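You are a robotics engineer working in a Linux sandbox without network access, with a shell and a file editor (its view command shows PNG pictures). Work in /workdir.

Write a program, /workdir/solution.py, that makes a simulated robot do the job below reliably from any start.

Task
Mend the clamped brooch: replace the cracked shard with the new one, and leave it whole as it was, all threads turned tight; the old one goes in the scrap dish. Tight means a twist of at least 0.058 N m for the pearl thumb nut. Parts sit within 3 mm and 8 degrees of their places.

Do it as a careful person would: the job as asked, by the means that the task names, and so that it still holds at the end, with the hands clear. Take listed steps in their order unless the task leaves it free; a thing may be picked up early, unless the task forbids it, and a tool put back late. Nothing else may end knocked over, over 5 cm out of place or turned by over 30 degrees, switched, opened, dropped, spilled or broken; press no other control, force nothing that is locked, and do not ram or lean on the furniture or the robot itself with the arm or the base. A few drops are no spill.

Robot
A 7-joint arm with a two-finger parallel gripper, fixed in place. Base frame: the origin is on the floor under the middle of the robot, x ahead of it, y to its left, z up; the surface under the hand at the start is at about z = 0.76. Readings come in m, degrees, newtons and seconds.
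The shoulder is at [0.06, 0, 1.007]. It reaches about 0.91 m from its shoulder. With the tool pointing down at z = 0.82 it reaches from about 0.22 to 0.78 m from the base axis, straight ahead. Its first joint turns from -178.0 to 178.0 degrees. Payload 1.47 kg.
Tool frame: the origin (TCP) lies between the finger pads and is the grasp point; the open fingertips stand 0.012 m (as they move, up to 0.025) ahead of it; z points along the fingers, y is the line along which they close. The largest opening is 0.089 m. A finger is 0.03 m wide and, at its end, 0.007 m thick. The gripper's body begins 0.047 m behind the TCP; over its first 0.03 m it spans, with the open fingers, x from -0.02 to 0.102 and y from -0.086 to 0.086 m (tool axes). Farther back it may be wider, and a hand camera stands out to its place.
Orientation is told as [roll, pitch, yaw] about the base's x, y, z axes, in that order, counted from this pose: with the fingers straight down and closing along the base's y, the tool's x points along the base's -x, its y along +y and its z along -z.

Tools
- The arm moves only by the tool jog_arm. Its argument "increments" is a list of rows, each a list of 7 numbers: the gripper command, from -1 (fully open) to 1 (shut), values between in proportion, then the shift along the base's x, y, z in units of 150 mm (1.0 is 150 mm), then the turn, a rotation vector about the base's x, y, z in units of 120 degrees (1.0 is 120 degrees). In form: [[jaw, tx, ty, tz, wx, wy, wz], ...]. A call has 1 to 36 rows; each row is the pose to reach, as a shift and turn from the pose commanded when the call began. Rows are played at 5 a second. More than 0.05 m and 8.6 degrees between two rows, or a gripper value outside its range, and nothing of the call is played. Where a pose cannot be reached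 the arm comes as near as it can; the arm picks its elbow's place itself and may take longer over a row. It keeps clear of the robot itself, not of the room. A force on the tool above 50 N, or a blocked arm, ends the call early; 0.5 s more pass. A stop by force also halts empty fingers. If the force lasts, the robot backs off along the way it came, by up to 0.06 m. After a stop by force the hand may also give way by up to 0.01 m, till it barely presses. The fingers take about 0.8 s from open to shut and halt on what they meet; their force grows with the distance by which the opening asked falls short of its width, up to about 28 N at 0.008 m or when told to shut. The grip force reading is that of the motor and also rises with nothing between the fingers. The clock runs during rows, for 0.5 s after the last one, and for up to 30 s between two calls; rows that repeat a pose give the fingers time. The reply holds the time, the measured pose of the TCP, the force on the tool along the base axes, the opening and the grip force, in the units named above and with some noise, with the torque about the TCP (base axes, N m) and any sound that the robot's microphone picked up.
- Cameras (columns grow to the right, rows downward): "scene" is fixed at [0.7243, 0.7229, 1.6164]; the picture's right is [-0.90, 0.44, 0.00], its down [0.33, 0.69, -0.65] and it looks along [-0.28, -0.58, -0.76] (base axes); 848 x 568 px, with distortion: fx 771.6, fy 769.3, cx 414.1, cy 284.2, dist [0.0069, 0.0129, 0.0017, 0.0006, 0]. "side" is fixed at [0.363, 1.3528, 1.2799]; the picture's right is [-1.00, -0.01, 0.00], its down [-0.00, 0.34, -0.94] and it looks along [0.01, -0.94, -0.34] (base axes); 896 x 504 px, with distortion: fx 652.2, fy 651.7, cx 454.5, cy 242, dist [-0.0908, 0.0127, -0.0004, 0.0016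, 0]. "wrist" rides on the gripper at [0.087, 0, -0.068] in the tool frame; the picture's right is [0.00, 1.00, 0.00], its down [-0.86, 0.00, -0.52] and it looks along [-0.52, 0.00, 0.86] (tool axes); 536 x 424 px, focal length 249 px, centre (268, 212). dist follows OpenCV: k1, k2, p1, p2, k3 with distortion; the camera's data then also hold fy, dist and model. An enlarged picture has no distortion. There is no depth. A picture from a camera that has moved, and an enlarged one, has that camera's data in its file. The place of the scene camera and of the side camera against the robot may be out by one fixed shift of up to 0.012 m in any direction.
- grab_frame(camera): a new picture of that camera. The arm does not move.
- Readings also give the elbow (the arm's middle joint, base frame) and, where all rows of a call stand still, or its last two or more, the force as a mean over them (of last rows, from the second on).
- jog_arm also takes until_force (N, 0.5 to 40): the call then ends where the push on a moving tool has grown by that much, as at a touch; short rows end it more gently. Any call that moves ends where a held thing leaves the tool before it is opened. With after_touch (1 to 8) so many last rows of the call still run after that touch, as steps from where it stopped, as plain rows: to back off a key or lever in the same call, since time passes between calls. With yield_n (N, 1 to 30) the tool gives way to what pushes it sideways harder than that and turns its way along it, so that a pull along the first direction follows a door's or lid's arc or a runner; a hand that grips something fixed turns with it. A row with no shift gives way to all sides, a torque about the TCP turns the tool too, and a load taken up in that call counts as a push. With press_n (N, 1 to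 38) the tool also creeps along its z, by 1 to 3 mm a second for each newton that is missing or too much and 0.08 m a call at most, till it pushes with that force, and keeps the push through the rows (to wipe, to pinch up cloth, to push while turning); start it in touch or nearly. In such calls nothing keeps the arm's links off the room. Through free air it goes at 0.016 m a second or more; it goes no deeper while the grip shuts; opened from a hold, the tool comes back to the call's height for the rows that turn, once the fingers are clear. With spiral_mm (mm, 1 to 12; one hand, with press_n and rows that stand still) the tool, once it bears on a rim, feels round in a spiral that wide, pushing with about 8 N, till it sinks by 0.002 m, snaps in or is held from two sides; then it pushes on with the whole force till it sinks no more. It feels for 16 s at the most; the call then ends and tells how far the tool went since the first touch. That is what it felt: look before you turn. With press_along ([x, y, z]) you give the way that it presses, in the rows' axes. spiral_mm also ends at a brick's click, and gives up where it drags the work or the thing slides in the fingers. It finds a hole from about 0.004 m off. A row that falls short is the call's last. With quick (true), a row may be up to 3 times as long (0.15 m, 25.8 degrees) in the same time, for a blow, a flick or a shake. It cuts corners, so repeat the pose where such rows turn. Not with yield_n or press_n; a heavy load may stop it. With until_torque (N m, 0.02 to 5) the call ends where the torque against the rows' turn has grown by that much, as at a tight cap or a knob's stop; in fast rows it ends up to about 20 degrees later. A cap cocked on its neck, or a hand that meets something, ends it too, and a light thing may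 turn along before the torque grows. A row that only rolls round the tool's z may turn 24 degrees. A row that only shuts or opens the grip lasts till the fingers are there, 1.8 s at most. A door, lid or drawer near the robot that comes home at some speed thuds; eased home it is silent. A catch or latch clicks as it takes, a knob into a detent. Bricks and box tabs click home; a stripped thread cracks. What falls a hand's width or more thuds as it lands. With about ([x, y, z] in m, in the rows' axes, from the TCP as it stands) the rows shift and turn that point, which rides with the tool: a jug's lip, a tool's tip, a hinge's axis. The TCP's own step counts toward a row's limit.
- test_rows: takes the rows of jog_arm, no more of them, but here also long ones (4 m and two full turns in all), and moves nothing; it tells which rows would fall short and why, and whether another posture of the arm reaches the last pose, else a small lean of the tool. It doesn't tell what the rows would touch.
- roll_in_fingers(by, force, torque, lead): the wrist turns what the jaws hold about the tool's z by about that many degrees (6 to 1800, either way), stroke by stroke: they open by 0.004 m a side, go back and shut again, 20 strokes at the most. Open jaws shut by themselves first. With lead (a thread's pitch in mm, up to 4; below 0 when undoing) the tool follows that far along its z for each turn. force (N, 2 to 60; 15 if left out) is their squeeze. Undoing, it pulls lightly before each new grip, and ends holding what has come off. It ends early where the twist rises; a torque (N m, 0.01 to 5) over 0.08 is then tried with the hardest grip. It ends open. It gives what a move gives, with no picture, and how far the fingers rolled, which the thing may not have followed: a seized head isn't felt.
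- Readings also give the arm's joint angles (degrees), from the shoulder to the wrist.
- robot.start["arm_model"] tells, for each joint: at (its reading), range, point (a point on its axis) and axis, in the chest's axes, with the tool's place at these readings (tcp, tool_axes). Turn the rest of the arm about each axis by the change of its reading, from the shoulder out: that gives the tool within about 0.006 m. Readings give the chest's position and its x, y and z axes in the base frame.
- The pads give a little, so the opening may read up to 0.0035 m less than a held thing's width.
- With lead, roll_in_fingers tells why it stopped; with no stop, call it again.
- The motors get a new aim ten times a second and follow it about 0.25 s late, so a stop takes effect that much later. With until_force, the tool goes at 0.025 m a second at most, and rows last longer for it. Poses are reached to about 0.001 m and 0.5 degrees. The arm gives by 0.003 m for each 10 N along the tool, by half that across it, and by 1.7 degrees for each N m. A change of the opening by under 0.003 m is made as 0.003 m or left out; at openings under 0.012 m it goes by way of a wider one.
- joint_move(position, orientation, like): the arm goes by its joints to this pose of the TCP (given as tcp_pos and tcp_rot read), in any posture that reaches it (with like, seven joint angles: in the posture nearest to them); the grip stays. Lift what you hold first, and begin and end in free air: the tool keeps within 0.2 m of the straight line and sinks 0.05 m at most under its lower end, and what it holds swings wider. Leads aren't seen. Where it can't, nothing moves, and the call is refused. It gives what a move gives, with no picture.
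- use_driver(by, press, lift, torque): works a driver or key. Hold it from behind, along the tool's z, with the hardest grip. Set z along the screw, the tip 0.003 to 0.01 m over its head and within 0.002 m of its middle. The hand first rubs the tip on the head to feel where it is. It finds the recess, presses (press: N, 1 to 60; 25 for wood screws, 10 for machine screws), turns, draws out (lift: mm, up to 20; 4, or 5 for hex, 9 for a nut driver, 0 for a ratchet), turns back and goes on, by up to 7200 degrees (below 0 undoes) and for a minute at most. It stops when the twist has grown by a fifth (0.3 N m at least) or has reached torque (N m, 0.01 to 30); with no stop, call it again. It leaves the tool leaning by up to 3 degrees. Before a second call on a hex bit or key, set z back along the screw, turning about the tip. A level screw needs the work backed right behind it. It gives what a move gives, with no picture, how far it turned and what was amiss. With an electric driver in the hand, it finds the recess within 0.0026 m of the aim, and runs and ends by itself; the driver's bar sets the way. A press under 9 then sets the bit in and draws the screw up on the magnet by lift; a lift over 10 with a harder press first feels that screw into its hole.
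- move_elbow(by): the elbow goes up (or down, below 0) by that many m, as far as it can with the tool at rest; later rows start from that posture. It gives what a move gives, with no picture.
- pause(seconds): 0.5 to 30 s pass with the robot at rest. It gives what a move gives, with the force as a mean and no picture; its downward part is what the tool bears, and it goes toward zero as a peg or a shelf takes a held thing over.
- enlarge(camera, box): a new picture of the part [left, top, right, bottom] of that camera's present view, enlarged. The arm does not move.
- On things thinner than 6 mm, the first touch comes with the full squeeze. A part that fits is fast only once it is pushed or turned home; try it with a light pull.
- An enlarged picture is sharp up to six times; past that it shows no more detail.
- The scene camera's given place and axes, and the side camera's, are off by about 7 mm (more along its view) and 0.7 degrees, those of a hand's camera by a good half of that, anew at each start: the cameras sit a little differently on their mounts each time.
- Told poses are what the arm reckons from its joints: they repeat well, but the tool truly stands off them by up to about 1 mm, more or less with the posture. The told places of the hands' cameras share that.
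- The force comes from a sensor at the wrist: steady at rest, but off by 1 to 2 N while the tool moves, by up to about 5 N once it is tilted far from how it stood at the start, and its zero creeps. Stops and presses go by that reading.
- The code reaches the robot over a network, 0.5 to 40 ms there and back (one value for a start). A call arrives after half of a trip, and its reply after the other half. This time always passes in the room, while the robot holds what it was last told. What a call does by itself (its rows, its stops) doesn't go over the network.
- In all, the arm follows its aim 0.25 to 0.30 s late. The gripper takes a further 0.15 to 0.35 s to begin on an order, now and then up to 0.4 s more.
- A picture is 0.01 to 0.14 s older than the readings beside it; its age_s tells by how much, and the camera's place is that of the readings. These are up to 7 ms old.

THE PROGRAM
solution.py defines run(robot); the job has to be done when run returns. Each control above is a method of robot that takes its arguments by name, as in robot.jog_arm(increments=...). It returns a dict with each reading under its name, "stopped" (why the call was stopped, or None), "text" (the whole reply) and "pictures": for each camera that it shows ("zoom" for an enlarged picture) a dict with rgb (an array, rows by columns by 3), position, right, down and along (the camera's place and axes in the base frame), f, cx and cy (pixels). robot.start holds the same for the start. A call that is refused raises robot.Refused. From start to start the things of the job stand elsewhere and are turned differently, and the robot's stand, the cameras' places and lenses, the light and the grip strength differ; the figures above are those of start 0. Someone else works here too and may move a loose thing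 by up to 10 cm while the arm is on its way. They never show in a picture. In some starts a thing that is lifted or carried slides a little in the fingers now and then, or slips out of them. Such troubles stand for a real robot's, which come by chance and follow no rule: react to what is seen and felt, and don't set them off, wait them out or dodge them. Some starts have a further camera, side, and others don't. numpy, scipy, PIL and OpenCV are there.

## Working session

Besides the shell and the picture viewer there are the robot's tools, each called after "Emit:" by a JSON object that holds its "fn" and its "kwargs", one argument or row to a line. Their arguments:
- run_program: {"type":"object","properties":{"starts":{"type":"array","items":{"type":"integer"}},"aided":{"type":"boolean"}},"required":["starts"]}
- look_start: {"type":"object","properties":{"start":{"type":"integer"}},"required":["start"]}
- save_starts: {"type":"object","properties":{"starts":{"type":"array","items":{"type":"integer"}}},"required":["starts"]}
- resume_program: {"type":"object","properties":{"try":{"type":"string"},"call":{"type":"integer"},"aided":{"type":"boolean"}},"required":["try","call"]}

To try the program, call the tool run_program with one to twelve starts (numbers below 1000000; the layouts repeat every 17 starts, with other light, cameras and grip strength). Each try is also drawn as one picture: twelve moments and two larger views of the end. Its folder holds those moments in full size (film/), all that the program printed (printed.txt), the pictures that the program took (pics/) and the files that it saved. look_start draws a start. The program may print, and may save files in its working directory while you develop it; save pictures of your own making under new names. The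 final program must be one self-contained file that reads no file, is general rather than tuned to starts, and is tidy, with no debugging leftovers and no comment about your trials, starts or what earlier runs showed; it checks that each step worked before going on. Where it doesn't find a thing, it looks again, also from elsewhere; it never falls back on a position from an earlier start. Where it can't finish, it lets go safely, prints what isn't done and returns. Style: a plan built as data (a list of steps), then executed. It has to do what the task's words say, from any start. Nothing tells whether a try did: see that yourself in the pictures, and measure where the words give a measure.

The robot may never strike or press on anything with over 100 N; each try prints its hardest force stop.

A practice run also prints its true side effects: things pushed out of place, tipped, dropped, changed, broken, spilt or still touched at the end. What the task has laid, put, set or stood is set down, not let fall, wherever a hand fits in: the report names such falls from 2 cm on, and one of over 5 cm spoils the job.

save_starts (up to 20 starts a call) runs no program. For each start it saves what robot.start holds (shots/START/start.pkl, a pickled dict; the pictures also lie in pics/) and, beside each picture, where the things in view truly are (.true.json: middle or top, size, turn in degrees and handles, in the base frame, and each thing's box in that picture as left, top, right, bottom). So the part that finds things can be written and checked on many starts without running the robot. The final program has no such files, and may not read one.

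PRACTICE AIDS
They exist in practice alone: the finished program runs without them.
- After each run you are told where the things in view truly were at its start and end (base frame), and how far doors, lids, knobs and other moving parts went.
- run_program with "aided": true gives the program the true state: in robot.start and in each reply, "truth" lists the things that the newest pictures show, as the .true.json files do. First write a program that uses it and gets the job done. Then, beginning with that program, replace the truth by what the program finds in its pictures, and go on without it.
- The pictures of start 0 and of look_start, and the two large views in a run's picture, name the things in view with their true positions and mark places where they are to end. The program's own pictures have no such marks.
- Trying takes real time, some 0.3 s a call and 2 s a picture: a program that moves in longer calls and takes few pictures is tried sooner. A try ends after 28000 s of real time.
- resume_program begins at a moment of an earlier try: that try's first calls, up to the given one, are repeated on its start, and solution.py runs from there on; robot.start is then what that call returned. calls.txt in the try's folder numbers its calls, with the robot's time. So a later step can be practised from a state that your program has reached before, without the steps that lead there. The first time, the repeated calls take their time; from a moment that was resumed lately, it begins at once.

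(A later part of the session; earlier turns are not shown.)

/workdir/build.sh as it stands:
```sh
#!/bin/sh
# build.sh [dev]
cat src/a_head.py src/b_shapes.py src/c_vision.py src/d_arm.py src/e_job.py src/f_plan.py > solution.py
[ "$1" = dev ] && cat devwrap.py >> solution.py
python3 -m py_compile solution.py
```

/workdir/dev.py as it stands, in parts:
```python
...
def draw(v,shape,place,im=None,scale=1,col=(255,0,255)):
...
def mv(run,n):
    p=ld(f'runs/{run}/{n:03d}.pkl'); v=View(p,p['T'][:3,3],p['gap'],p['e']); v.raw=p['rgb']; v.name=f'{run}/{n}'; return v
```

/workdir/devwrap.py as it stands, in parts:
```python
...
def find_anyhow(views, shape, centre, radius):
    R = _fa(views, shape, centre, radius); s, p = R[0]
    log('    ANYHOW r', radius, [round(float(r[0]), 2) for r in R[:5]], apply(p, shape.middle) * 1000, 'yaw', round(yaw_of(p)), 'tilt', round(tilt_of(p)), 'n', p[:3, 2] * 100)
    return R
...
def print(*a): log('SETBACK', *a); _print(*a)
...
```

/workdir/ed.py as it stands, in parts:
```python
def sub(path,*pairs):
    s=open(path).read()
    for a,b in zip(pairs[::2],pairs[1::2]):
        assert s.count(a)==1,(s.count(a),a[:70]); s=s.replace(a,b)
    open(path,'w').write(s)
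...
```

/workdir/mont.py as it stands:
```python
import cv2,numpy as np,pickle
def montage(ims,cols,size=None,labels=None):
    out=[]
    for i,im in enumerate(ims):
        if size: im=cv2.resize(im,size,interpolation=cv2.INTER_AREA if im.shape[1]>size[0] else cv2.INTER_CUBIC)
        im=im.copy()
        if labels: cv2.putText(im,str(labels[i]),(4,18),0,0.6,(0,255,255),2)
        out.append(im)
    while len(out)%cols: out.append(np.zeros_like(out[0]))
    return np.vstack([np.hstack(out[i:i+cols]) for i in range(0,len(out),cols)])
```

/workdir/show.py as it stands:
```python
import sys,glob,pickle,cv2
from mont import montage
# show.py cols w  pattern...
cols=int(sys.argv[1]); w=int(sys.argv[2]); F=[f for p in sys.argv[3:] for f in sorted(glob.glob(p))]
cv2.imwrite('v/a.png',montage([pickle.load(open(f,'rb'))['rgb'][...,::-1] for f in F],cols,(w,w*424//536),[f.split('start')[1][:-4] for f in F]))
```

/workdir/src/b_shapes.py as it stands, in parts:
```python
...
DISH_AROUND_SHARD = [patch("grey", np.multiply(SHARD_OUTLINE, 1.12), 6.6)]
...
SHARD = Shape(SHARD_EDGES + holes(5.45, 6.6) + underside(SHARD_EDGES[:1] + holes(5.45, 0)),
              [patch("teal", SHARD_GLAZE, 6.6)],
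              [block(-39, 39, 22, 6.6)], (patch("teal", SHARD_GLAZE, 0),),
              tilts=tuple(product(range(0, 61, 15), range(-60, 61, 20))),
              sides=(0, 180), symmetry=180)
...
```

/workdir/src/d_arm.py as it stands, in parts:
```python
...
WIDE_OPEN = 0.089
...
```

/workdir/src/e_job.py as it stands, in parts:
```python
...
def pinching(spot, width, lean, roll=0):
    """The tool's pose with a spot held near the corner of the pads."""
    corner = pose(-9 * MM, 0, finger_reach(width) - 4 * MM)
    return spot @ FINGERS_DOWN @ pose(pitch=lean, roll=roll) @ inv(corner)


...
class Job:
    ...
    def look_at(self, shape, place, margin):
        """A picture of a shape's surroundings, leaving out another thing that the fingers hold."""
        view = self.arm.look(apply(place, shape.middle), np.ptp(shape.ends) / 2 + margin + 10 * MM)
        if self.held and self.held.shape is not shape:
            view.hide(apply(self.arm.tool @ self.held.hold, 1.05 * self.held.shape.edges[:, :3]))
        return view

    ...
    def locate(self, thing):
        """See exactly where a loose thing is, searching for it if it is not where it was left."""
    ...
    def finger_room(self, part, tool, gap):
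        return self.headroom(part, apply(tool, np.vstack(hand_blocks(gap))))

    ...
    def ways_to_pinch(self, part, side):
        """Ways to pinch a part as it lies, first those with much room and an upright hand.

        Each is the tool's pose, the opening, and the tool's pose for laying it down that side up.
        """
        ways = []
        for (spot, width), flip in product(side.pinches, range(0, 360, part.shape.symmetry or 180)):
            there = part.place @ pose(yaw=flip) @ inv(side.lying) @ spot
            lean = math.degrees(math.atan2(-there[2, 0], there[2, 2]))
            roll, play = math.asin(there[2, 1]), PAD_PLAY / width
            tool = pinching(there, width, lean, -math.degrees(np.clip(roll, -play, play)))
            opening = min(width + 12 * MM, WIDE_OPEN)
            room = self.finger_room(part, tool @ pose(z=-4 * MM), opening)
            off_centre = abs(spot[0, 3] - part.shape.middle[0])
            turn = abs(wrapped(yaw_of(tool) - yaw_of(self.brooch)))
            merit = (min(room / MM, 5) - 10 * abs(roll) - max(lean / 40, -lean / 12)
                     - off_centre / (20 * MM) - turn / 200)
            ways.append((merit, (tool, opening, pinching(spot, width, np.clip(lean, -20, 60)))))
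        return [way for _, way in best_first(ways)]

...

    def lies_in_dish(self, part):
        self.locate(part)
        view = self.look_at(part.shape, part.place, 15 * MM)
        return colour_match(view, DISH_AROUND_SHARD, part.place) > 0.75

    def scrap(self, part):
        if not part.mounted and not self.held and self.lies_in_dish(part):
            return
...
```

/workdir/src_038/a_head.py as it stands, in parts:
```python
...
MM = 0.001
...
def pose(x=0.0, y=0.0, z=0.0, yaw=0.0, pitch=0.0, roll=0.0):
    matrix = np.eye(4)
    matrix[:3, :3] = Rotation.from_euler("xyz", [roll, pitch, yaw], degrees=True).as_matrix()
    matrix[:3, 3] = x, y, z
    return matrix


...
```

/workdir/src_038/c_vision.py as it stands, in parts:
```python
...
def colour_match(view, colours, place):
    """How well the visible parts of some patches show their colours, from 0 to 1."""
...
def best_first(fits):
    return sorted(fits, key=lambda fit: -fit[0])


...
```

Emit:
{"fn": "run_program", "kwargs": {
  "starts": [540,541,542,543,544,545,546,547],
  "aided": true
}}

```text
start 540: the program ran to its end; ended at 1192 s after 545 calls; force stops 0; side effects: none; picture: runs/041_start540/film.png
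truly, at the start (base frame, m): new shard middle [0.372, 0.333, 0.774], turned -78.0 degrees; jewelled spoon middle [0.45, 0.385, 0.798], turned -90.0 degrees; leaf spray middle [0.45, 0.413, 0.806], turned -90.0 degrees; pearl thumb nut middle [0.45, 0.433, 0.811], turned -90.0 degrees; pearl thumb nut middle [0.45, 0.393, 0.811], turned -90.0 degrees; cracked shard middle [0.45, 0.413, 0.793], turned -90.0 degrees; scrap dish top [0.338, 0.515, 0.764], turned -72.0 degrees; shard rest middle [0.372, 0.333, 0.765], turned -82.0 degrees; wood blank middle [0.55, 0.26, 0.763], turned -94.0 degrees; wood blank middle [0.55, 0.15, 0.763], turned -87.0 degrees; scrap dish middle [0.338, 0.515, 0.768], turned -72.0 degrees; sponge middle [0.65, 0.17, 0.776]; polishing cloth middle [0.61, 0.49, 0.761], its own corners [[0.532, 0.553, 0.761], [0.546, 0.415, 0.761], [0.684, 0.431, 0.761], [0.668, 0.568, 0.761]], 96% lying open; glue brush middle [0.735, 0.23, 0.765], turned -82.0 degrees
truly, at the end (base frame, m): new shard middle [0.45, 0.413, 0.793], turned -90.0 degrees; jewelled spoon middle [0.451, 0.385, 0.798], turned -90.0 degrees; leaf spray middle [0.45, 0.413, 0.806], turned -90.0 degrees; pearl thumb nut middle [0.45, 0.433, 0.811], turned -77.0 degrees; pearl thumb nut middle [0.45, 0.393, 0.811], turned -19.0 degrees; cracked shard middle [0.336, 0.515, 0.767], turned -74.0 degrees; scrap dish top [0.337, 0.515, 0.764], turned -72.0 degrees; shard rest middle [0.372, 0.333, 0.765], turned -82.0 degrees; scrap dish middle [0.337, 0.515, 0.768], turned -72.0 degrees; polishing cloth middle [0.61, 0.49, 0.761], its own corners [[0.532, 0.553, 0.761], [0.546, 0.415, 0.761], [0.684, 0.431, 0.761], [0.668, 0.568, 0.761]], 96% lying open; wood blank middle [0.55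, 0.26, 0.763], turned -94.0 degrees; wood blank middle [0.55, 0.15, 0.763], turned -87.0 degrees; pliers middle [0.747, 0.468, 0.768], turned -85.0 degrees; sponge middle [0.65, 0.17, 0.776]; glue brush middle [0.735, 0.23, 0.765], turned -82.0 degrees; dial middle [0.85, 0.52, 0.808], turned to 0.0 degrees (shut 0.0, open 355.0)
truly, parts that move: dial turns from 0 (shut) to 355 (open) degrees: 0 at the start, 0 to 0 on the way, 0 at the end; cement box flap turns from 0 (shut) to 150 (open) degrees: -0 at the start, -0 to -0 on the way, -0 at the end
set aside outer nut: injected drop
set aside spoon: injected drop
mount new shard: injected drop
The brooch is mended.

start 541: the program ran to its end; ended at 1034 s after 487 calls; force stops 0; side effects: none; picture: runs/041_start541/film.png
truly, at the start (base frame, m): new shard middle [0.287, 0.445, 0.774], turned -70.0 degrees; jewelled spoon middle [0.4, 0.485, 0.798], turned -90.0 degrees; leaf spray middle [0.4, 0.513, 0.806], turned -90.0 degrees; pearl thumb nut middle [0.4, 0.533, 0.811], turned -90.0 degrees; pearl thumb nut middle [0.4, 0.493, 0.811], turned -90.0 degrees; cracked shard middle [0.4, 0.513, 0.793], turned -90.0 degrees; scrap dish top [0.304, 0.605, 0.764], turned -81.0 degrees; shard rest middle [0.287, 0.445, 0.765], turned -74.0 degrees
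truly, at the end (base frame, m): new shard middle [0.4, 0.513, 0.793], turned -90.0 degrees; jewelled spoon middle [0.401, 0.485, 0.798], turned -90.0 degrees; leaf spray middle [0.4, 0.513, 0.806], turned -90.0 degrees; pearl thumb nut middle [0.4, 0.533, 0.811], turned -112.0 degrees; pearl thumb nut middle [0.4, 0.493, 0.811], turned 9.0 degrees; cracked shard middle [0.304, 0.605, 0.767], turned -82.0 degrees; scrap dish top [0.304, 0.605, 0.764], turned -81.0 degrees; shard rest middle [0.287, 0.445, 0.765], turned -74.0 degrees; scrap dish middle [0.304, 0.605, 0.768], turned -81.0 degrees; polishing cloth middle [0.56, 0.59, 0.761], its own corners [[0.482, 0.653, 0.761], [0.496, 0.515, 0.761], [0.634, 0.531, 0.761], [0.618, 0.668, 0.761]], 96% lying open; wood blank middle [0.5, 0.36, 0.763], turned -94.0 degrees; wood blank middle [0.5, 0.25, 0.763], turned -87.0 degrees; pliers middle [0.698, 0.568, 0.768], turned -85.0 degrees; sponge middle [0.6, 0.27, 0.776]; glue brush middle [0.685, 0.33, 0.765], turned -82.0 degrees; dial middle [0.8, 0.62, 0.808], turned to 0.0 degrees (shut 0.0, open 355.0)
truly, parts that move: dial turns from 0 (shut) to 355 (open) degrees: 0 at the start, 0 to 0 on the way, 0 at the end; cement box flap turns from 0 (shut) to 150 (open) degrees: -0 at the start, -0 to -0 on the way, -0 at the end
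set aside spoon: injected drop
mount leaf spray: injected drop
mount leaf spray: the leaf spray slid in the fingers
screw on inner nut: injected drop
The brooch is mended.

start 542: the program ran to its end; ended at 1087 s after 510 calls; force stops 0; side effects: sb shard old was dropped, not set down; picture: runs/041_start542/film.png
truly, at the start (base frame, m): new shard middle [0.414, 0.315, 0.774], turned -105.0 degrees; jewelled spoon middle [0.5, 0.385, 0.798], turned -90.0 degrees; leaf spray middle [0.5, 0.413, 0.806], turned -90.0 degrees; pearl thumb nut middle [0.5, 0.433, 0.811], turned -90.0 degrees; pearl thumb nut middle [0.5, 0.393, 0.811], turned -90.0 degrees; cracked shard middle [0.5, 0.413, 0.793], turned -90.0 degrees; scrap dish top [0.402, 0.509, 0.764], turned -82.0 degrees; scrap dish middle [0.402, 0.509, 0.768], turned -82.0 degrees
truly, at the end (base frame, m): new shard middle [0.5, 0.413, 0.793], turned 90.0 degrees; jewelled spoon middle [0.5, 0.385, 0.798], turned -90.0 degrees; leaf spray middle [0.5, 0.413, 0.806], turned -90.0 degrees; pearl thumb nut middle [0.5, 0.433, 0.811], turned -63.0 degrees; pearl thumb nut middle [0.5, 0.393, 0.811], turned -13.0 degrees; cracked shard middle [0.404, 0.497, 0.774], turned -83.0 degrees; scrap dish top [0.402, 0.509, 0.764], turned -82.0 degrees; shard rest middle [0.413, 0.316, 0.765], turned -108.0 degrees; scrap dish middle [0.402, 0.509, 0.768], turned -82.0 degrees; polishing cloth middle [0.66, 0.49, 0.761], its own corners [[0.582, 0.553, 0.761], [0.596, 0.415, 0.761], [0.734, 0.431, 0.761], [0.718, 0.568, 0.761]], 96% lying open; wood blank middle [0.6, 0.26, 0.763], turned -94.0 degrees; wood blank middle [0.6, 0.15, 0.763], turned -87.0 degrees; pliers middle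 [0.798, 0.468, 0.768], turned -85.0 degrees; sponge middle [0.7, 0.17, 0.776]; glue brush middle [0.785, 0.23, 0.765], turned -82.0 degrees; dial middle [0.9, 0.52, 0.808], turned to 0.0 degrees (shut 0.0, open 355.0)
truly, parts that move: dial turns from 0 (shut) to 355 (open) degrees: 0 at the start, 0 to 0 on the way, 0 at the end; cement box flap turns from 0 (shut) to 150 (open) degrees: -0 at the start, -0 to -0 on the way, -0 at the end
set aside inner nut: injected drop
set aside leaf spray: injected drop
scrap cracked shard: injected drop
mount new shard: injected drop
mount leaf spray: injected drop
The brooch is mended.

start 543: the program ran to its end; ended at 1160 s after 526 calls; force stops 0; side effects: none; picture: runs/041_start543/film.png
truly, at the start (base frame, m): new shard middle [0.295, 0.478, 0.774], turned -83.0 degrees; jewelled spoon middle [0.4, 0.485, 0.798], turned -90.0 degrees; leaf spray middle [0.4, 0.513, 0.806], turned -90.0 degrees; pearl thumb nut middle [0.4, 0.533, 0.811], turned -90.0 degrees; pearl thumb nut middle [0.4, 0.493, 0.811], turned -90.0 degrees; cracked shard middle [0.4, 0.513, 0.793], turned -90.0 degrees; scrap dish top [0.309, 0.619, 0.764], turned -90.0 degrees; wood blank middle [0.5, 0.36, 0.763], turned -94.0 degrees; shard rest middle [0.295, 0.478, 0.765], turned -87.0 degrees; wood blank middle [0.5, 0.25, 0.763], turned -87.0 degrees; sponge middle [0.6, 0.27, 0.776]; scrap dish middle [0.309, 0.619, 0.768], turned -90.0 degrees; polishing cloth middle [0.56, 0.59, 0.761], its own corners [[0.482, 0.653, 0.761], [0.496, 0.515, 0.761], [0.634, 0.531, 0.761], [0.618, 0.668, 0.761]], 96% lying open; glue brush middle [0.685, 0.33, 0.765], turned -82.0 degrees
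truly, at the end (base frame, m): new shard middle [0.401, 0.513, 0.793], turned -90.0 degrees; jewelled spoon middle [0.4, 0.486, 0.798], turned -90.0 degrees; leaf spray middle [0.4, 0.514, 0.806], turned -90.0 degrees; pearl thumb nut middle [0.4, 0.533, 0.811], turned -14.0 degrees; pearl thumb nut middle [0.4, 0.493, 0.811], turned -33.0 degrees; cracked shard middle [0.31, 0.62, 0.767], turned -90.0 degrees; scrap dish top [0.31, 0.619, 0.764], turned -90.0 degrees; shard rest middle [0.295, 0.478, 0.765], turned -87.0 degrees; scrap dish middle [0.31, 0.619, 0.768], turned -90.0 degrees; polishing cloth middle [0.56, 0.59, 0.761], its own corners [[0.482, 0.653, 0.761], [0.496, 0.515, 0.761], [0.634, 0.531, 0.761], [0.618, 0.668, 0.761]], 96% lying open; wood blank middle [0.5, 0.36, 0.763], turned -94.0 degrees; wood blank middle [0.5, 0.25, 0.763], turned -87.0 degrees; pliers middle [0.697, 0.568, 0.768], turned -85.0 degrees; sponge middle [0.6, 0.27, 0.776]; glue brush middle [0.685, 0.33, 0.765], turned -82.0 degrees; dial middle [0.8, 0.62, 0.808], turned to 0.0 degrees (shut 0.0, open 355.0)
truly, parts that move: dial turns from 0 (shut) to 355 (open) degrees: 0 at the start, 0 to 0 on the way, 0 at the end; cement box flap turns from 0 (shut) to 150 (open) degrees: -0 at the start, -0 to -0 on the way, -0 at the end
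set aside outer nut: injected drop
set aside leaf spray: injected drop
set aside spoon: injected drop
mount spoon: injected drop
The brooch is mended.

start 544: the program ran to its end; ended at 1385 s after 711 calls; force stops 0; side effects: none; picture: runs/041_start544/film.png
truly, at the start (base frame, m): new shard middle [0.352, 0.211, 0.774], turned -79.0 degrees; jewelled spoon middle [0.45, 0.335, 0.798], turned -90.0 degrees; leaf spray middle [0.45, 0.363, 0.806], turned -90.0 degrees; pearl thumb nut middle [0.45, 0.383, 0.811], turned -90.0 degrees; pearl thumb nut middle [0.45, 0.343, 0.811], turned -90.0 degrees; cracked shard middle [0.45, 0.363, 0.793], turned -90.0 degrees; scrap dish top [0.341, 0.446, 0.764], turned -87.0 degrees; scrap dish middle [0.341, 0.446, 0.768], turned -87.0 degrees
truly, at the end (base frame, m): new shard middle [0.45, 0.363, 0.793], turned -90.0 degrees; jewelled spoon middle [0.451, 0.336, 0.798], turned -90.0 degrees; leaf spray middle [0.451, 0.363, 0.806], turned 90.0 degrees; pearl thumb nut middle [0.528, 0.322, 0.768], turned 134.0 degrees; pearl thumb nut middle [0.421, -0.961, 0.768], turned 54.0 degrees; cracked shard middle [0.342, 0.444, 0.767], turned -91.0 degrees; scrap dish top [0.341, 0.446, 0.764], turned -87.0 degrees; wood blank middle [0.55, 0.1, 0.763], turned -87.0 degrees; shard rest middle [0.352, 0.211, 0.765], turned -83.0 degrees; wood blank middle [0.55, 0.21, 0.763], turned -94.0 degrees; sponge middle [0.65, 0.12, 0.776]; cement box flap middle [0.72, -0.054, 0.771], turned to -0.0 degrees (shut 0.0, open 150.0); glue brush middle [0.735, 0.18, 0.765], turned -82.0 degrees; cement box middle [0.767, -0.078, 0.783], turned -27.0 degrees; scrap dish middle [0.341, 0.446,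 0.768], turned -87.0 degrees; paper sheet middle [0.68, -0.252, 0.76], its own corners [[0.541, -0.075, 0.76], [0.541, -0.43, 0.76], [0.82, -0.43, 0.76], [0.82, -0.075, 0.76]], 100% lying open
truly, parts that move: dial turns from 0 (shut) to 355 (open) degrees: 0 at the start, 0 to 0 on the way, 0 at the end; cement box flap turns from 0 (shut) to 150 (open) degrees: -0 at the start, -0 to -0 on the way, -0 at the end
set aside outer nut: injected drop
set aside inner nut: injected drop
set aside leaf spray: injected drop
scrap cracked shard: injected drop
mount leaf spray: injected drop
screw on inner nut: injected drop
screw on inner nut: stopped in row 12: the held thing left the tool; the commanded pose is now the measured one
screw on inner nut: the inner nut is nowhere to be seen
screw on inner nut: the inner nut is nowhere to be seen
screw on inner nut: the inner nut is nowhere to be seen
screw on inner nut: the inner nut is nowhere to be seen
screw on inner nut: the inner nut is nowhere to be seen
screw on inner nut: the inner nut is nowhere to be seen
Not done: screw on inner nut, screw on outer nut, prove tight inner nut, prove tight outer nut, inspect

start 545: the program ran to its end; ended at 1225 s after 576 calls; force stops 0; side effects: none; picture: runs/041_start545/film.png
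truly, at the start (base frame, m): new shard middle [0.4, 0.498, 0.774], turned -71.0 degrees; jewelled spoon middle [0.5, 0.485, 0.798], turned -90.0 degrees; leaf spray middle [0.5, 0.513, 0.806], turned -90.0 degrees; pearl thumb nut middle [0.5, 0.533, 0.811], turned -90.0 degrees; pearl thumb nut middle [0.5, 0.493, 0.811], turned -90.0 degrees; cracked shard middle [0.5, 0.513, 0.793], turned -90.0 degrees; scrap dish top [0.375, 0.616, 0.764], turned -97.0 degrees; shard rest middle [0.4, 0.498, 0.765], turned -75.0 degrees; scrap dish middle [0.375, 0.616, 0.768], turned -97.0 degrees
truly, at the end (base frame, m): new shard middle [0.5, 0.513, 0.793], turned -90.0 degrees; jewelled spoon middle [0.501, 0.485, 0.798], turned -90.0 degrees; leaf spray middle [0.5, 0.513, 0.806], turned -91.0 degrees; pearl thumb nut middle [0.5, 0.533, 0.811], turned -121.0 degrees; pearl thumb nut middle [0.5, 0.493, 0.811], turned 1.0 degrees; cracked shard middle [0.375, 0.617, 0.767], turned -99.0 degrees; scrap dish top [0.375, 0.616, 0.764], turned -97.0 degrees; shard rest middle [0.4, 0.498, 0.765], turned -76.0 degrees; scrap dish middle [0.375, 0.616, 0.768], turned -97.0 degrees; polishing cloth middle [0.66, 0.59, 0.761], its own corners [[0.582, 0.653, 0.761], [0.596, 0.515, 0.761], [0.734, 0.531, 0.761], [0.718, 0.668, 0.761]], 96% lying open; wood blank middle [0.6, 0.36, 0.763], turned -94.0 degrees; wood blank middle [0.6, 0.25, 0.763], turned -87.0 degrees; pliers middle [0.798, 0.568, 0.768], turned -85.0 degrees; sponge middle [0.7, 0.27, 0.776]; glue brush middle [0.785, 0.33, 0.765], turned -82.0 degrees; dial middle [0.9, 0.62, 0.808], turned to 0.0 degrees (shut 0.0, open 355.0)
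truly, parts that move: cement box flap turns from 0 (shut) to 150 (open) degrees: -0 at the start, -0 to -0 on the way, -0 at the end; dial turns from 0 (shut) to 355 (open) degrees: 0 at the start, 0 to 0 on the way, 0 at the end
set aside inner nut: injected drop
set aside spoon: stopped in row 6: the held thing left the tool; the commanded pose is now the measured one
scrap cracked shard: injected drop
mount new shard: stopped in row 7: the held thing left the tool; the commanded pose is now the measured one
mount spoon: injected drop
screw on outer nut: injected drop
The brooch is mended.

start 546: the program ran to its end; ended at 1330 s after 544 calls; force stops 0; side effects: none; picture: runs/041_start546/film.png
truly, at the start (base frame, m): new shard middle [0.298, 0.444, 0.774], turned -93.0 degrees; jewelled spoon middle [0.45, 0.485, 0.798], turned -90.0 degrees; leaf spray middle [0.45, 0.513, 0.806], turned -90.0 degrees; pearl thumb nut middle [0.45, 0.533, 0.811], turned -90.0 degrees; pearl thumb nut middle [0.45, 0.493, 0.811], turned -90.0 degrees; cracked shard middle [0.45, 0.513, 0.793], turned -90.0 degrees; scrap dish top [0.378, 0.608, 0.764], turned -40.0 degrees; wood blank middle [0.55, 0.25, 0.763], turned -87.0 degrees
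truly, at the end (base frame, m): new shard middle [0.45, 0.513, 0.793], turned -90.0 degrees; jewelled spoon middle [0.41, 0.415, 0.764], turned -77.0 degrees; leaf spray middle [0.45, 0.282, 0.766], turned -90.0 degrees; pearl thumb nut middle [0.369, 0.489, 0.768], turned -42.0 degrees; pearl thumb nut middle [0.305, 0.328, 0.768], turned -45.0 degrees; cracked shard middle [0.407, 0.574, 0.778], turned -52.0 degrees; scrap dish top [0.378, 0.608, 0.764], turned -40.0 degrees; shard rest middle [0.297, 0.444, 0.765], turned -97.0 degrees; scrap dish middle [0.378, 0.608, 0.768], turned -40.0 degrees; wood blank middle [0.55, 0.36, 0.763], turned -94.0 degrees; polishing cloth middle [0.61, 0.59, 0.761], its own corners [[0.532, 0.653, 0.761], [0.546, 0.515, 0.761], [0.684, 0.531, 0.761], [0.668, 0.668, 0.761]], 96% lying open; wood blank middle [0.55, 0.25, 0.763], turned -87.0 degrees; sponge middle [0.65, 0.27, 0.776]; pliers middle [0.748, 0.568, 0.768], turned -85.0 degrees; glue brush middle [0.735, 0.33, 0.765], turned -82.0 degrees
truly, parts that move: cement box flap turns from 0 (shut) to 150 (open) degrees: -0 at the start, -0 to -0 on the way, -0 at the end; dial turns from 0 (shut) to 355 (open) degrees: 0 at the start, 0 to 0 on the way, 0 at the end
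set aside outer nut: injected drop
set aside inner nut: injected drop
set aside leaf spray: injected drop
set aside spoon: injected drop
scrap cracked shard: injected drop
mount new shard: injected drop
mount spoon: injected drop
mount spoon: the fingers met something above the spoon
mount spoon: the fingers met something above the spoon
mount spoon: the fingers met something above the spoon
mount spoon: the fingers met something above the spoon
mount spoon: the fingers met something above the spoon
mount spoon: the fingers met something above the spoon
mount spoon: the fingers met something above the spoon
Not done: mount spoon, mount leaf spray, screw on inner nut, screw on outer nut, prove tight inner nut, prove tight outer nut, inspect

start 547: the program ran to its end; ended at 1739 s after 615 calls; force stops 0; side effects: sb shard old was dropped, not set down; picture: runs/041_start547/film.png
truly, at the start (base frame, m): new shard middle [0.283, 0.329, 0.774], turned -94.0 degrees; jewelled spoon middle [0.4, 0.435, 0.798], turned -90.0 degrees; leaf spray middle [0.4, 0.463, 0.806], turned -90.0 degrees; pearl thumb nut middle [0.4, 0.483, 0.811], turned -90.0 degrees; pearl thumb nut middle [0.4, 0.443, 0.811], turned -90.0 degrees; cracked shard middle [0.4, 0.463, 0.793], turned -90.0 degrees; scrap dish top [0.286, 0.557, 0.764], turned -104.0 degrees; scrap dish middle [0.286, 0.557, 0.768], turned -104.0 degrees
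truly, at the end (base frame, m): new shard middle [0.283, 0.329, 0.774], turned -94.0 degrees; jewelled spoon middle [0.358, 0.185, 0.764], turned -90.0 degrees; leaf spray middle [0.286, 0.181, 0.766], turned -90.0 degrees; pearl thumb nut middle [0.486, 0.413, 0.768], turned -53.0 degrees; pearl thumb nut middle [0.326, 0.429, 0.768], turned -105.0 degrees; cracked shard middle [0.317, 0.474, 0.781], turned -122.0 degrees; scrap dish top [0.286, 0.557, 0.764], turned -104.0 degrees; scrap dish middle [0.286, 0.557, 0.768], turned -104.0 degrees; polishing cloth middle [0.56, 0.54, 0.761], its own corners [[0.482, 0.603, 0.761], [0.496, 0.465, 0.761], [0.634, 0.481, 0.761], [0.618, 0.618, 0.761]], 96% lying open; shard rest middle [0.283, 0.329, 0.765], turned -98.0 degrees; wood blank middle [0.5, 0.31, 0.763], turned -94.0 degrees; pliers middle [0.698, 0.518, 0.768], turned -85.0 degrees
truly, parts that move: dial turns from 0 (shut) to 355 (open) degrees: 0 at the start, 0 to 0 on the way, 0 at the end; cement box flap turns from 0 (shut) to 150 (open) degrees: -0 at the start, -0 to -0 on the way, -0 at the end
set aside inner nut: injected drop
scrap cracked shard: injected drop
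scrap cracked shard: the cracked shard is nowhere to be seen
scrap cracked shard: the cracked shard is nowhere to be seen
scrap cracked shard: the cracked shard is nowhere to be seen
scrap cracked shard: the cracked shard is nowhere to be seen
scrap cracked shard: the cracked shard is nowhere to be seen
scrap cracked shard: the cracked shard is nowhere to be seen
scrap cracked shard: the cracked shard is nowhere to be seen
Not done: scrap cracked shard, mount new shard, mount spoon, mount leaf spray, screw on inner nut, screw on outer nut, prove tight inner nut, prove tight outer nut, inspect
```

```bash
cd /workdir; for s in 542 546 547; do echo == $s; sed -n '/STEP scrap/,/STEP mount new/p' runs/041_start$s/log.txt | grep -v "jog" | cut -c1-170 | head -42; done; printf 'def run(robot):\n    robot.pause(seconds=1)\n' > solution.py
```

```text
== 542
STEP scrap cracked shard after call 209 MB 297 455.1
  LOOK 32 call 217
    find SHARD [0.83, 0.83, 0.2, 0.2] 0.77 [499.6 413.  790.1] [-0.   0.3 -0.5]
  LOOK 33 call 221
    find DISH [0.86, 0.86, 0.7, 0.54] 1.0 [401.8 509.1 760.1] [-0.2  0.   0.1]
INJECT drop cracked shard at [71.2 93.9 79.7]
SETBACK scrap cracked shard: injected drop
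  LOOK 34 call 230
  LOOK 35 call 232
  LOOK 36 call 234
    ANYHOW r 0.1 [0.79, 0.78, 0.78, 0.78, 0.78] [404.  496.7 775.2] yaw 97 tilt 10 n [ 1.3 16.7 98.6]
  LOOK 37 call 236
  LOOK 38 call 238
  LOOK 39 call 240
    ANYHOW r 0.015 [0.82, 0.82, 0.82, 0.82, 0.82] [403.8 496.5 774.7] yaw 97 tilt 9 n [-0.8 14.8 98.9]
    TRUTH [([0.414, 0.315, 0.774], -105.0, 0), ([0.404, 0.497, 0.774], -83.0, 9), ([0.414, 0.315, 0.765], -109.0, 0)]
  LOOK 40 call 241
STEP mount new shard after call 241 MB 297 512.9
== 546
STEP scrap cracked shard after call 283 MB 306 624.6
  LOOK 49 call 290
    find SHARD [0.81, 0.8, 0.33, 0.31] 0.83 [450.3 512.7 789.9] [-0.3 -0.2 -0.1]
INJECT drop cracked shard at [52.9 29.2 83. ]
SETBACK scrap cracked shard: injected drop
  LOOK 50 call 301
  LOOK 51 call 303
  LOOK 52 call 305
    ANYHOW r 0.1 [0.8, 0.8, 0.8, 0.8, 0.8] [406.5 574.1 779.5] yaw 128 tilt 16 n [-20.2  17.6  96.3]
  LOOK 53 call 307
  LOOK 54 call 309
  LOOK 55 call 311
    ANYHOW r 0.015 [0.81, 0.81, 0.8, 0.8, 0.8] [406.8 574.2 779.2] yaw 128 tilt 15 n [-20.7  16.   96.5]
    TRUTH [([0.298, 0.444, 0.774], -93.0, 0), ([0.407, 0.574, 0.778], -52.0, 15), ([0.298, 0.444, 0.765], -97.0, 0)]
  LOOK 56 call 312
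STEP mount new shard after call 312 MB 306 681.3
== 547
STEP scrap cracked shard after call 188 MB 297 398.5
  LOOK 27 call 195
    find SHARD [0.8, 0.8, 0.42, 0.33] 0.83 [400.2 461.9 789.7] [-0.2 -0.5 -0.2]
INJECT drop cracked shard at [34.4 95.5 81.9]
SETBACK scrap cracked shard: injected drop
  LOOK 28 call 206
  LOOK 29 call 208
  LOOK 30 call 210
    ANYHOW r 0.1 [0.49, 0.45, 0.45, 0.44, 0.43] [320.8 472.8 782. ] yaw 59 tilt 105 n [-83.1  49.  -26.4]
  LOOK 31 call 212
  LOOK 32 call 214
  LOOK 33 call 216
    ANYHOW r 0.015 [0.45, 0.44, 0.38, 0.36, 0.36] [319.4 471.7 782.5] yaw 59 tilt 67 n [ 81.8 -42.2  39. ]
  LOOK 34 call 218
  LOOK 35 call 220
  LOOK 36 call 222
    ANYHOW r 0.1 [0.33, 0.33, 0.32, 0.32, 0.3] [234.7 562.9 782.2] yaw -97 tilt 119 n [-85.5  18.4 -48.5]
  LOOK 37 call 224
  LOOK 38 call 226
  LOOK 39 call 228
    ANYHOW r 0.1 [0.32, 0.32, 0.32, 0.3, 0.3] [395.9 465.  776.1] yaw 93 tilt 155 n [ 41.   -6.9 -91. ]
  LOOK 40 call 230
  LOOK 41 call 232
  LOOK 42 call 234
    ANYHOW r 0.1 [0.51, 0.46, 0.46, 0.37, 0.36] [314.  466.8 791.5] yaw 43 tilt 111 n [-77.1  52.5 -36. ]
  LOOK 43 call 236
  LOOK 44 call 238
  LOOK 45 call 240
    ANYHOW r 0.015 [0.47, 0.45, 0.43, 0.41, 0.4] [313.3 466.8 782.2] yaw 60 tilt 113 n [-80.2  44.6 -39.7]
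  LOOK 46 call 242
  LOOK 47 call 244
  LOOK 48 call 246
    ANYHOW r 0.1 [0.32, 0.31, 0.31, 0.3, 0.29] [487.8 314.2 767.7] yaw -96 tilt 173 n [ -2.7 -12.  -99.2]
  LOOK 49 call 248
  LOOK 50 call 250
  LOOK 51 call 252
    ANYHOW r 0.1 [0.39, 0.37, 0.36, 0.36, 0.35] [280.7 623.2 785.6] yaw -29 tilt 109 n [ 19.6  92.4 -32.8]
  LOOK 52 call 254
  LOOK 53 call 256
  LOOK 54 call 258
    ANYHOW r 0.1 [0.38, 0.35, 0.33, 0.33, 0.33] [302.  616.3 784.5] yaw -169 tilt 111 n [ 18.4  91.8 -35.3]
    TRUTH [([0.283, 0.329, 0.774], -94.0, 0), ([0.317, 0.474, 0.781], -122.0, 90), ([0.283, 0.329, 0.765], -98.0, 0)]
```

Emit:
{"fn": "resume_program", "kwargs": {
  "try": "039_start529",
  "call": 298
}}

```text
start 529: the program ran to its end; ended at 711 s after 1 calls; force stops 0; side effects: none; picture: runs/042_start529/film.png
truly, at the start (base frame, m): new shard middle [0.298, 0.444, 0.774], turned -93.0 degrees; jewelled spoon middle [0.45, 0.485, 0.798], turned -90.0 degrees; leaf spray middle [0.45, 0.513, 0.806], turned -90.0 degrees; pearl thumb nut middle [0.45, 0.533, 0.811], turned -90.0 degrees; pearl thumb nut middle [0.45, 0.493, 0.811], turned -90.0 degrees; cracked shard middle [0.45, 0.513, 0.793], turned -90.0 degrees; scrap dish top [0.378, 0.608, 0.764], turned -40.0 degrees; shard rest middle [0.298, 0.444, 0.765], turned -97.0 degrees
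truly, at the end (base frame, m): new shard middle [0.298, 0.444, 0.774], turned -93.0 degrees; jewelled spoon middle [0.365, 0.28, 0.764], turned -90.0 degrees; leaf spray middle [0.453, 0.283, 0.766], turned -89.0 degrees; pearl thumb nut middle [0.373, 0.493, 0.768], turned -56.0 degrees; pearl thumb nut middle [0.301, 0.325, 0.768], turned -54.0 degrees; cracked shard middle [0.373, 0.613, 0.767], turned -54.0 degrees; scrap dish top [0.378, 0.608, 0.764], turned -40.0 degrees; scrap dish middle [0.378, 0.608, 0.768], turned -40.0 degrees; shard rest middle [0.298, 0.444, 0.765], turned -97.0 degrees; polishing cloth middle [0.61, 0.59, 0.761], its own corners [[0.532, 0.653, 0.761], [0.546, 0.515, 0.761], [0.684, 0.531, 0.761], [0.668, 0.668, 0.761]], 96% lying open; wood blank middle [0.55, 0.36, 0.763], turned -94.0 degrees; pliers middle [0.748, 0.568, 0.768], turned -85.0 degrees; wood blank middle [0.55, 0.25, 0.763], turned -87.0 degrees
truly, parts that move: dial turns from 0 (shut) to 355 (open) degrees: 0 at the start, 0 to 0 on the way, 0 at the end; cement box flap turns from 0 (shut) to 150 (open) degrees: -0 at the start, -0 to -0 on the way, -0 at the end
```

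```bash
cd /workdir && sed -n '/STEP mount spoon/,$p' runs/041_start546/log.txt | grep  "PINCH\|ANYHOW r 0.015\|SETBACK\|until_force\|LOOK" | cut -c1-170 | head -40; cat t22.py
```

```text
  LOOK 71 call 381
   jog 385 827.1 21 ['until_force'] z 28.7 e [-0.2  0.4  0. ] F [0.1, -0.2, -0.1] w 0.0176 0.0 
  LOOK 72 call 386
  LOOK 73 call 388
SETBACK mount spoon: injected drop
  LOOK 74 call 399
  LOOK 75 call 401
  LOOK 76 call 403
  LOOK 77 call 405
  LOOK 78 call 407
  LOOK 79 call 409
    ANYHOW r 0.015 [0.88, 0.88, 0.88, 0.88, 0.83] [409.9 415.2 768.4] yaw 103 tilt 2 n [ 0.9  4.  99.9]
    PINCH 0 at [-35.1   0.    2. ] open 27 roll 0 turn 13 lay 0 room -9.4
   jog 414 902.0 26 ['until_force'] z 37.4 e [ 0.1 -0.1 11.8] F [-0.3, -0.2, 0.5] w 0.0266 0.1 stopped in row 18: the force on the tool changed by as much 
SETBACK mount spoon: the fingers met something above the spoon
  LOOK 80 call 420
  LOOK 81 call 422
  LOOK 82 call 424
  LOOK 83 call 426
  LOOK 84 call 428
  LOOK 85 call 430
    ANYHOW r 0.015 [0.88, 0.88, 0.88, 0.88, 0.88] [409.8 415.2 768.3] yaw 103 tilt 2 n [ 0.9  4.  99.9]
    PINCH 1 at [-15.1   0.    2.7] open 27 roll 0 turn 13 lay 0 room -9.5
   jog 435 973.6 26 ['until_force'] z 37.2 e [ 0.1 -0.1 11.7] F [-0.1, -0.2, 0.6] w 0.0274 0.1 stopped in row 18: the force on the tool changed by as much 
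SETBACK mount spoon: the fingers met something above the spoon
  LOOK 86 call 441
  LOOK 87 call 443
  LOOK 88 call 445
  LOOK 89 call 447
  LOOK 90 call 449
  LOOK 91 call 451
    ANYHOW r 0.015 [0.88, 0.88, 0.88, 0.88, 0.88] [409.8 415.2 768.4] yaw 103 tilt 2 n [ 0.7  4.  99.9]
    PINCH 2 at [4.9 0.  3.4] open 27 roll 0 turn 13 lay 0 room -9.5
   jog 456 1045.2 26 ['until_force'] z 35.9 e [ 0.4 -0.3 10.3] F [-0.4, -0.1, 0.3] w 0.0266 0.0 stopped in row 19: the force on the tool changed by as much 
SETBACK mount spoon: the fingers met something above the spoon
  LOOK 92 call 462
  LOOK 93 call 464
  LOOK 94 call 466
  LOOK 95 call 468
  LOOK 96 call 470
from dev import *
C=[('035_start501',10,SHARD,(.391,-.063)),('035_start501',16,SPOON,(.456,.1)),('037_start501',6,SPRAY,(.375,.23)),('035_start501',4,SPRAY,(.347,.087)),
('034_start506',16,SPOON,(.335,.2)),('034_start506',19,SPOON,(.335,.2)),('034_start506',26,SPOON,(.415,.06))]
ims=[]
for run,n,sh,xy in C:
    V=[mv(run,n+i) for i in range(3)]; t=time.process_time()
    R=find_anyhow(V,sh,np.array([*xy,.76]),.1 if len(sys.argv)>1 else .03)
    up=[r for r in R if tilt_of(r[1])<90][:1]; dn=[r for r in R if tilt_of(r[1])>=90][:1]
    print(run,n,round(time.process_time()-t),'s',[(round(s,2),(p[:3,3]-[0,0,.76])*1000,Rotation.from_matrix(p[:3,:3]).as_euler('xyz',degrees=True).round()) for s,p in up+dn])
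    if len(ims)<9: ims+=[draw(v,sh,R[0][1],scale=2) for v in V]
cv2.imwrite('v/a.png',montage([i[200:700,200:850] for i in ims],3,(520,400)))
```

```bash
cd /workdir && python3 show.py 3 520 runs/041_start546/07[7-9].pkl runs/041_start547/03[1-3].pkl
```

```text
(no output)
```

View /workdir/v/a.png

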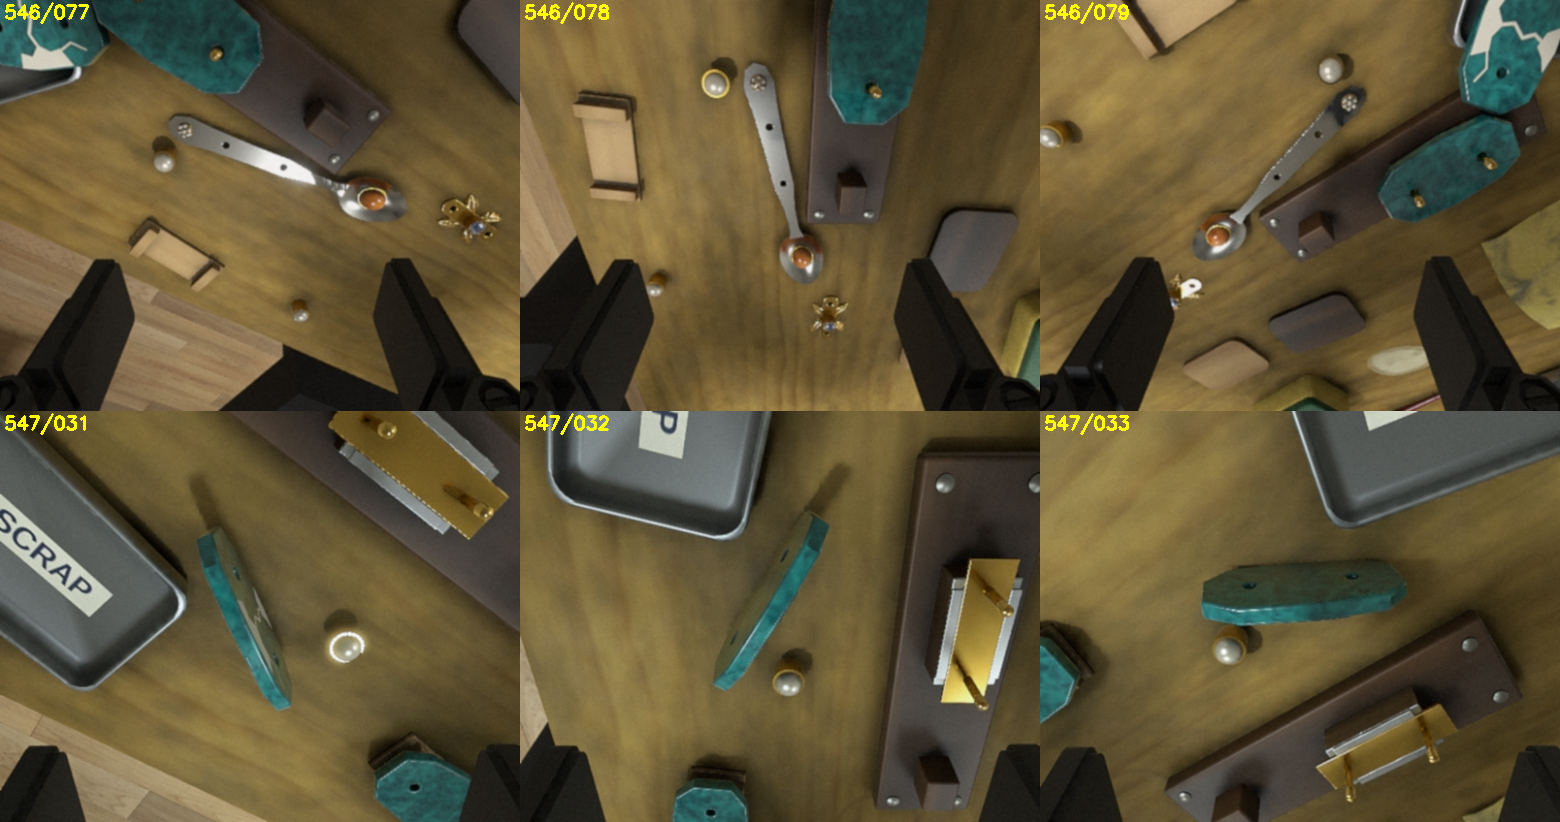

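```bash
cd /workdir && export OMP_NUM_THREADS=1 OPENBLAS_NUM_THREADS=1 && cat > /tmp/e3.py <<'EOF'
from ed import *
J='src/e_job.py'
sub('src/b_shapes.py', 'tilts=tuple(product(range(0, 61, 15), range(-60, 61, 20))),', 'tilts=(*product(range(0, 61, 15), range(-60, 61, 20)), (0, 90), (10, 90)),')
sub(J, '''            tool = pinching(there, width, lean, -math.degrees(np.clip(roll, -play, play)))
            opening = min(width + 12 * MM, WIDE_OPEN)
            room = self.finger_room(part, tool @ pose(z=-4 * MM), opening)
''', '''            centred = pinching(there, width, lean, -math.degrees(np.clip(roll, -play, play)))
            tools = [centred @ pose(y=shift * MM) for shift in (0, -4, 4)]
            opening = min(width + 12 * MM, WIDE_OPEN)
            room, tool = best_first(
                (min(self.finger_room(part, tool @ pose(z=-4 * MM), opening), 5 * MM), tool)
                for tool in tools)[0]
''', '''(min(room / MM, 5) - 10 * abs(roll)''', '''(room / MM - 10 * abs(roll)''',
'''    def lies_in_dish(self, part):
        self.locate(part)
        view = self.look_at(part.shape, part.place, 15 * MM)
        return colour_match(view, DISH_AROUND_SHARD, part.place) > 0.75
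''', '''    def lies_in_dish(self, part):
        """Whether the dish is all round the part. It may lean only if it cannot be picked up."""
        self.locate(part)
        view = self.look_at(part.shape, part.place, 15 * MM)
        surrounded = colour_match(view, DISH_AROUND_SHARD, part.place) > 0.75
        return surrounded and (part.settled or part.failed_pinches > 3)
''')
EOF
PYTHONPATH=. python3 /tmp/e3.py && ./build.sh && head -c 1500 dev.py && cat > t23.py <<'EOF'
from dev import *
ims=[]
for run,n,sh,xy,r in [('041_start547',28,SHARD,(.3,.43),.1),('041_start547',31,SHARD,(.32,.473),.015)]:
    V=[mv(run,n+i) for i in range(3)]; t=time.process_time()
    R=find_anyhow(V,sh,np.array([*xy,.76]),r)
    print(run,n,round(time.process_time()-t),'s',[(round(s,2),(p[:3,3]-[0,0,.76])*1000,Rotation.from_matrix(p[:3,:3]).as_euler('xyz',degrees=True).round()) for s,p in R[:3]])
    ims+=[draw(v,sh,R[0][1],scale=2) for v in V]
cv2.imwrite('v/a.png',montage([i[200:700,200:850] for i in ims],3,(520,400)))
EOF
python3 t23.py
```

```text
import pickle,glob,json,time,sys
exec(''.join(open(f).read() for f in sorted(glob.glob('src/*.py'))))
from mont import montage
def ld(f): return pickle.load(open(f,'rb'))
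def mk(f,e=np.zeros(6)):
    p=ld(f); v=View(p,p['T'][:3,3],p['gap'],e); v.truth=p.get('truth'); v.name=f; v.raw=p['rgb']; return v
def tpose(v,name,mid,near=None):
    L=[t for t in v.truth if t['name']==name and 'centre' in t] or [t for t in v.truth if t['name']==name]
    if not L: return None
    if near is not None: L.sort(key=lambda t:norm(np.array(t['centre'])-near))
    t=L[0]; return pose(*t.get('centre',t.get('top')),t['yaw']+180)@pose(*-np.array(mid))
def draw(v,shape,place,im=None,scale=1,col=(255,0,255)):
    if im is None:
        im=cv2.resize(v.raw[...,::-1],None,fx=scale,fy=scale,interpolation=cv2.INTER_CUBIC)
        m=cv2.resize(v.clear,None,fx=scale,fy=scale)<.5; im[m]=im[m]//2+np.uint8([0,0,50])
    P,_=shape.edges_seen_from(apply(inv(place),v.camera[:3,3]))
    for x,y in (v.project(apply(place,P))+.5)*scale-.5:
        if 0<=x<im.shape[1]-1 and 0<=y<im.shape[0]-1: im[round(y),round(x)]=col; 
        if scale>=1.5 and 0<=x<im.shape[1]-2 and 0<=y<im.shape[0]-2: im[round(y):round(y)+2,round(x):round(x)+2]=col
    return im
def rect(v,place,z,ur,vr,res):
    u=np.arange(ur[0],ur[1],res); w=np.arange(vr[1],vr[0],-res)
    G=np.stack([*np.meshgrid(u,w),np.full((len(w),len(u)),z)],-1)*MM
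    q=v.project(apply(place,G)); return sample(np.float32(v.raw),q),sample(v.clear,q)
def gridlines(im,ur,041_start547 28 14 s [(np.float64(0.86), array([282.82, 329.64,  11.94]), array([-1., -0., 86.])), (np.float64(0.86), array([282.82, 329.6 ,  11.9 ]), array([-1., -0., 86.])), (np.float64(0.86), array([282.82, 329.6 ,  11.9 ]), array([-1., -0., 86.]))]
041_start547 31 9 s [(np.float64(0.62), array([313.93, 475.82,  21.7 ]), array([89.,  6., 58.])), (np.float64(0.61), array([313.92, 475.81,  21.71]), array([89.,  6., 58.])), (np.float64(0.59), array([313.84, 475.7 ,  21.69]), array([ -89.,   -7., -122.]))]
```

View /workdir/v/a.png

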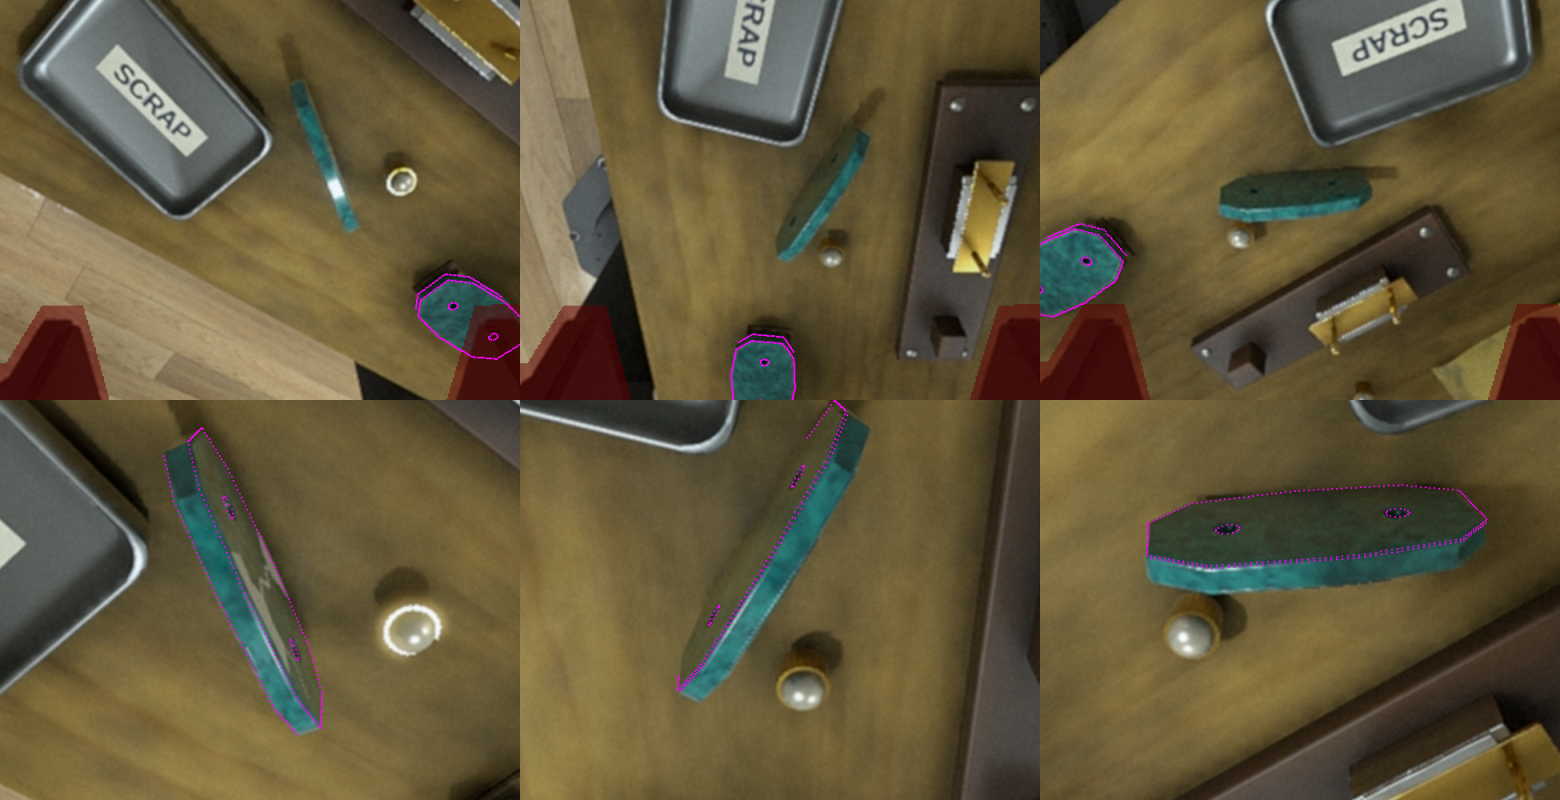

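```bash
cd /workdir && export OMP_NUM_THREADS=1 OPENBLAS_NUM_THREADS=1 && ./build.sh dev && cat torture.py >> solution.py && python3 smoke.py 2>&1 | tail -1
```

```text
calls 81 looks 32
```

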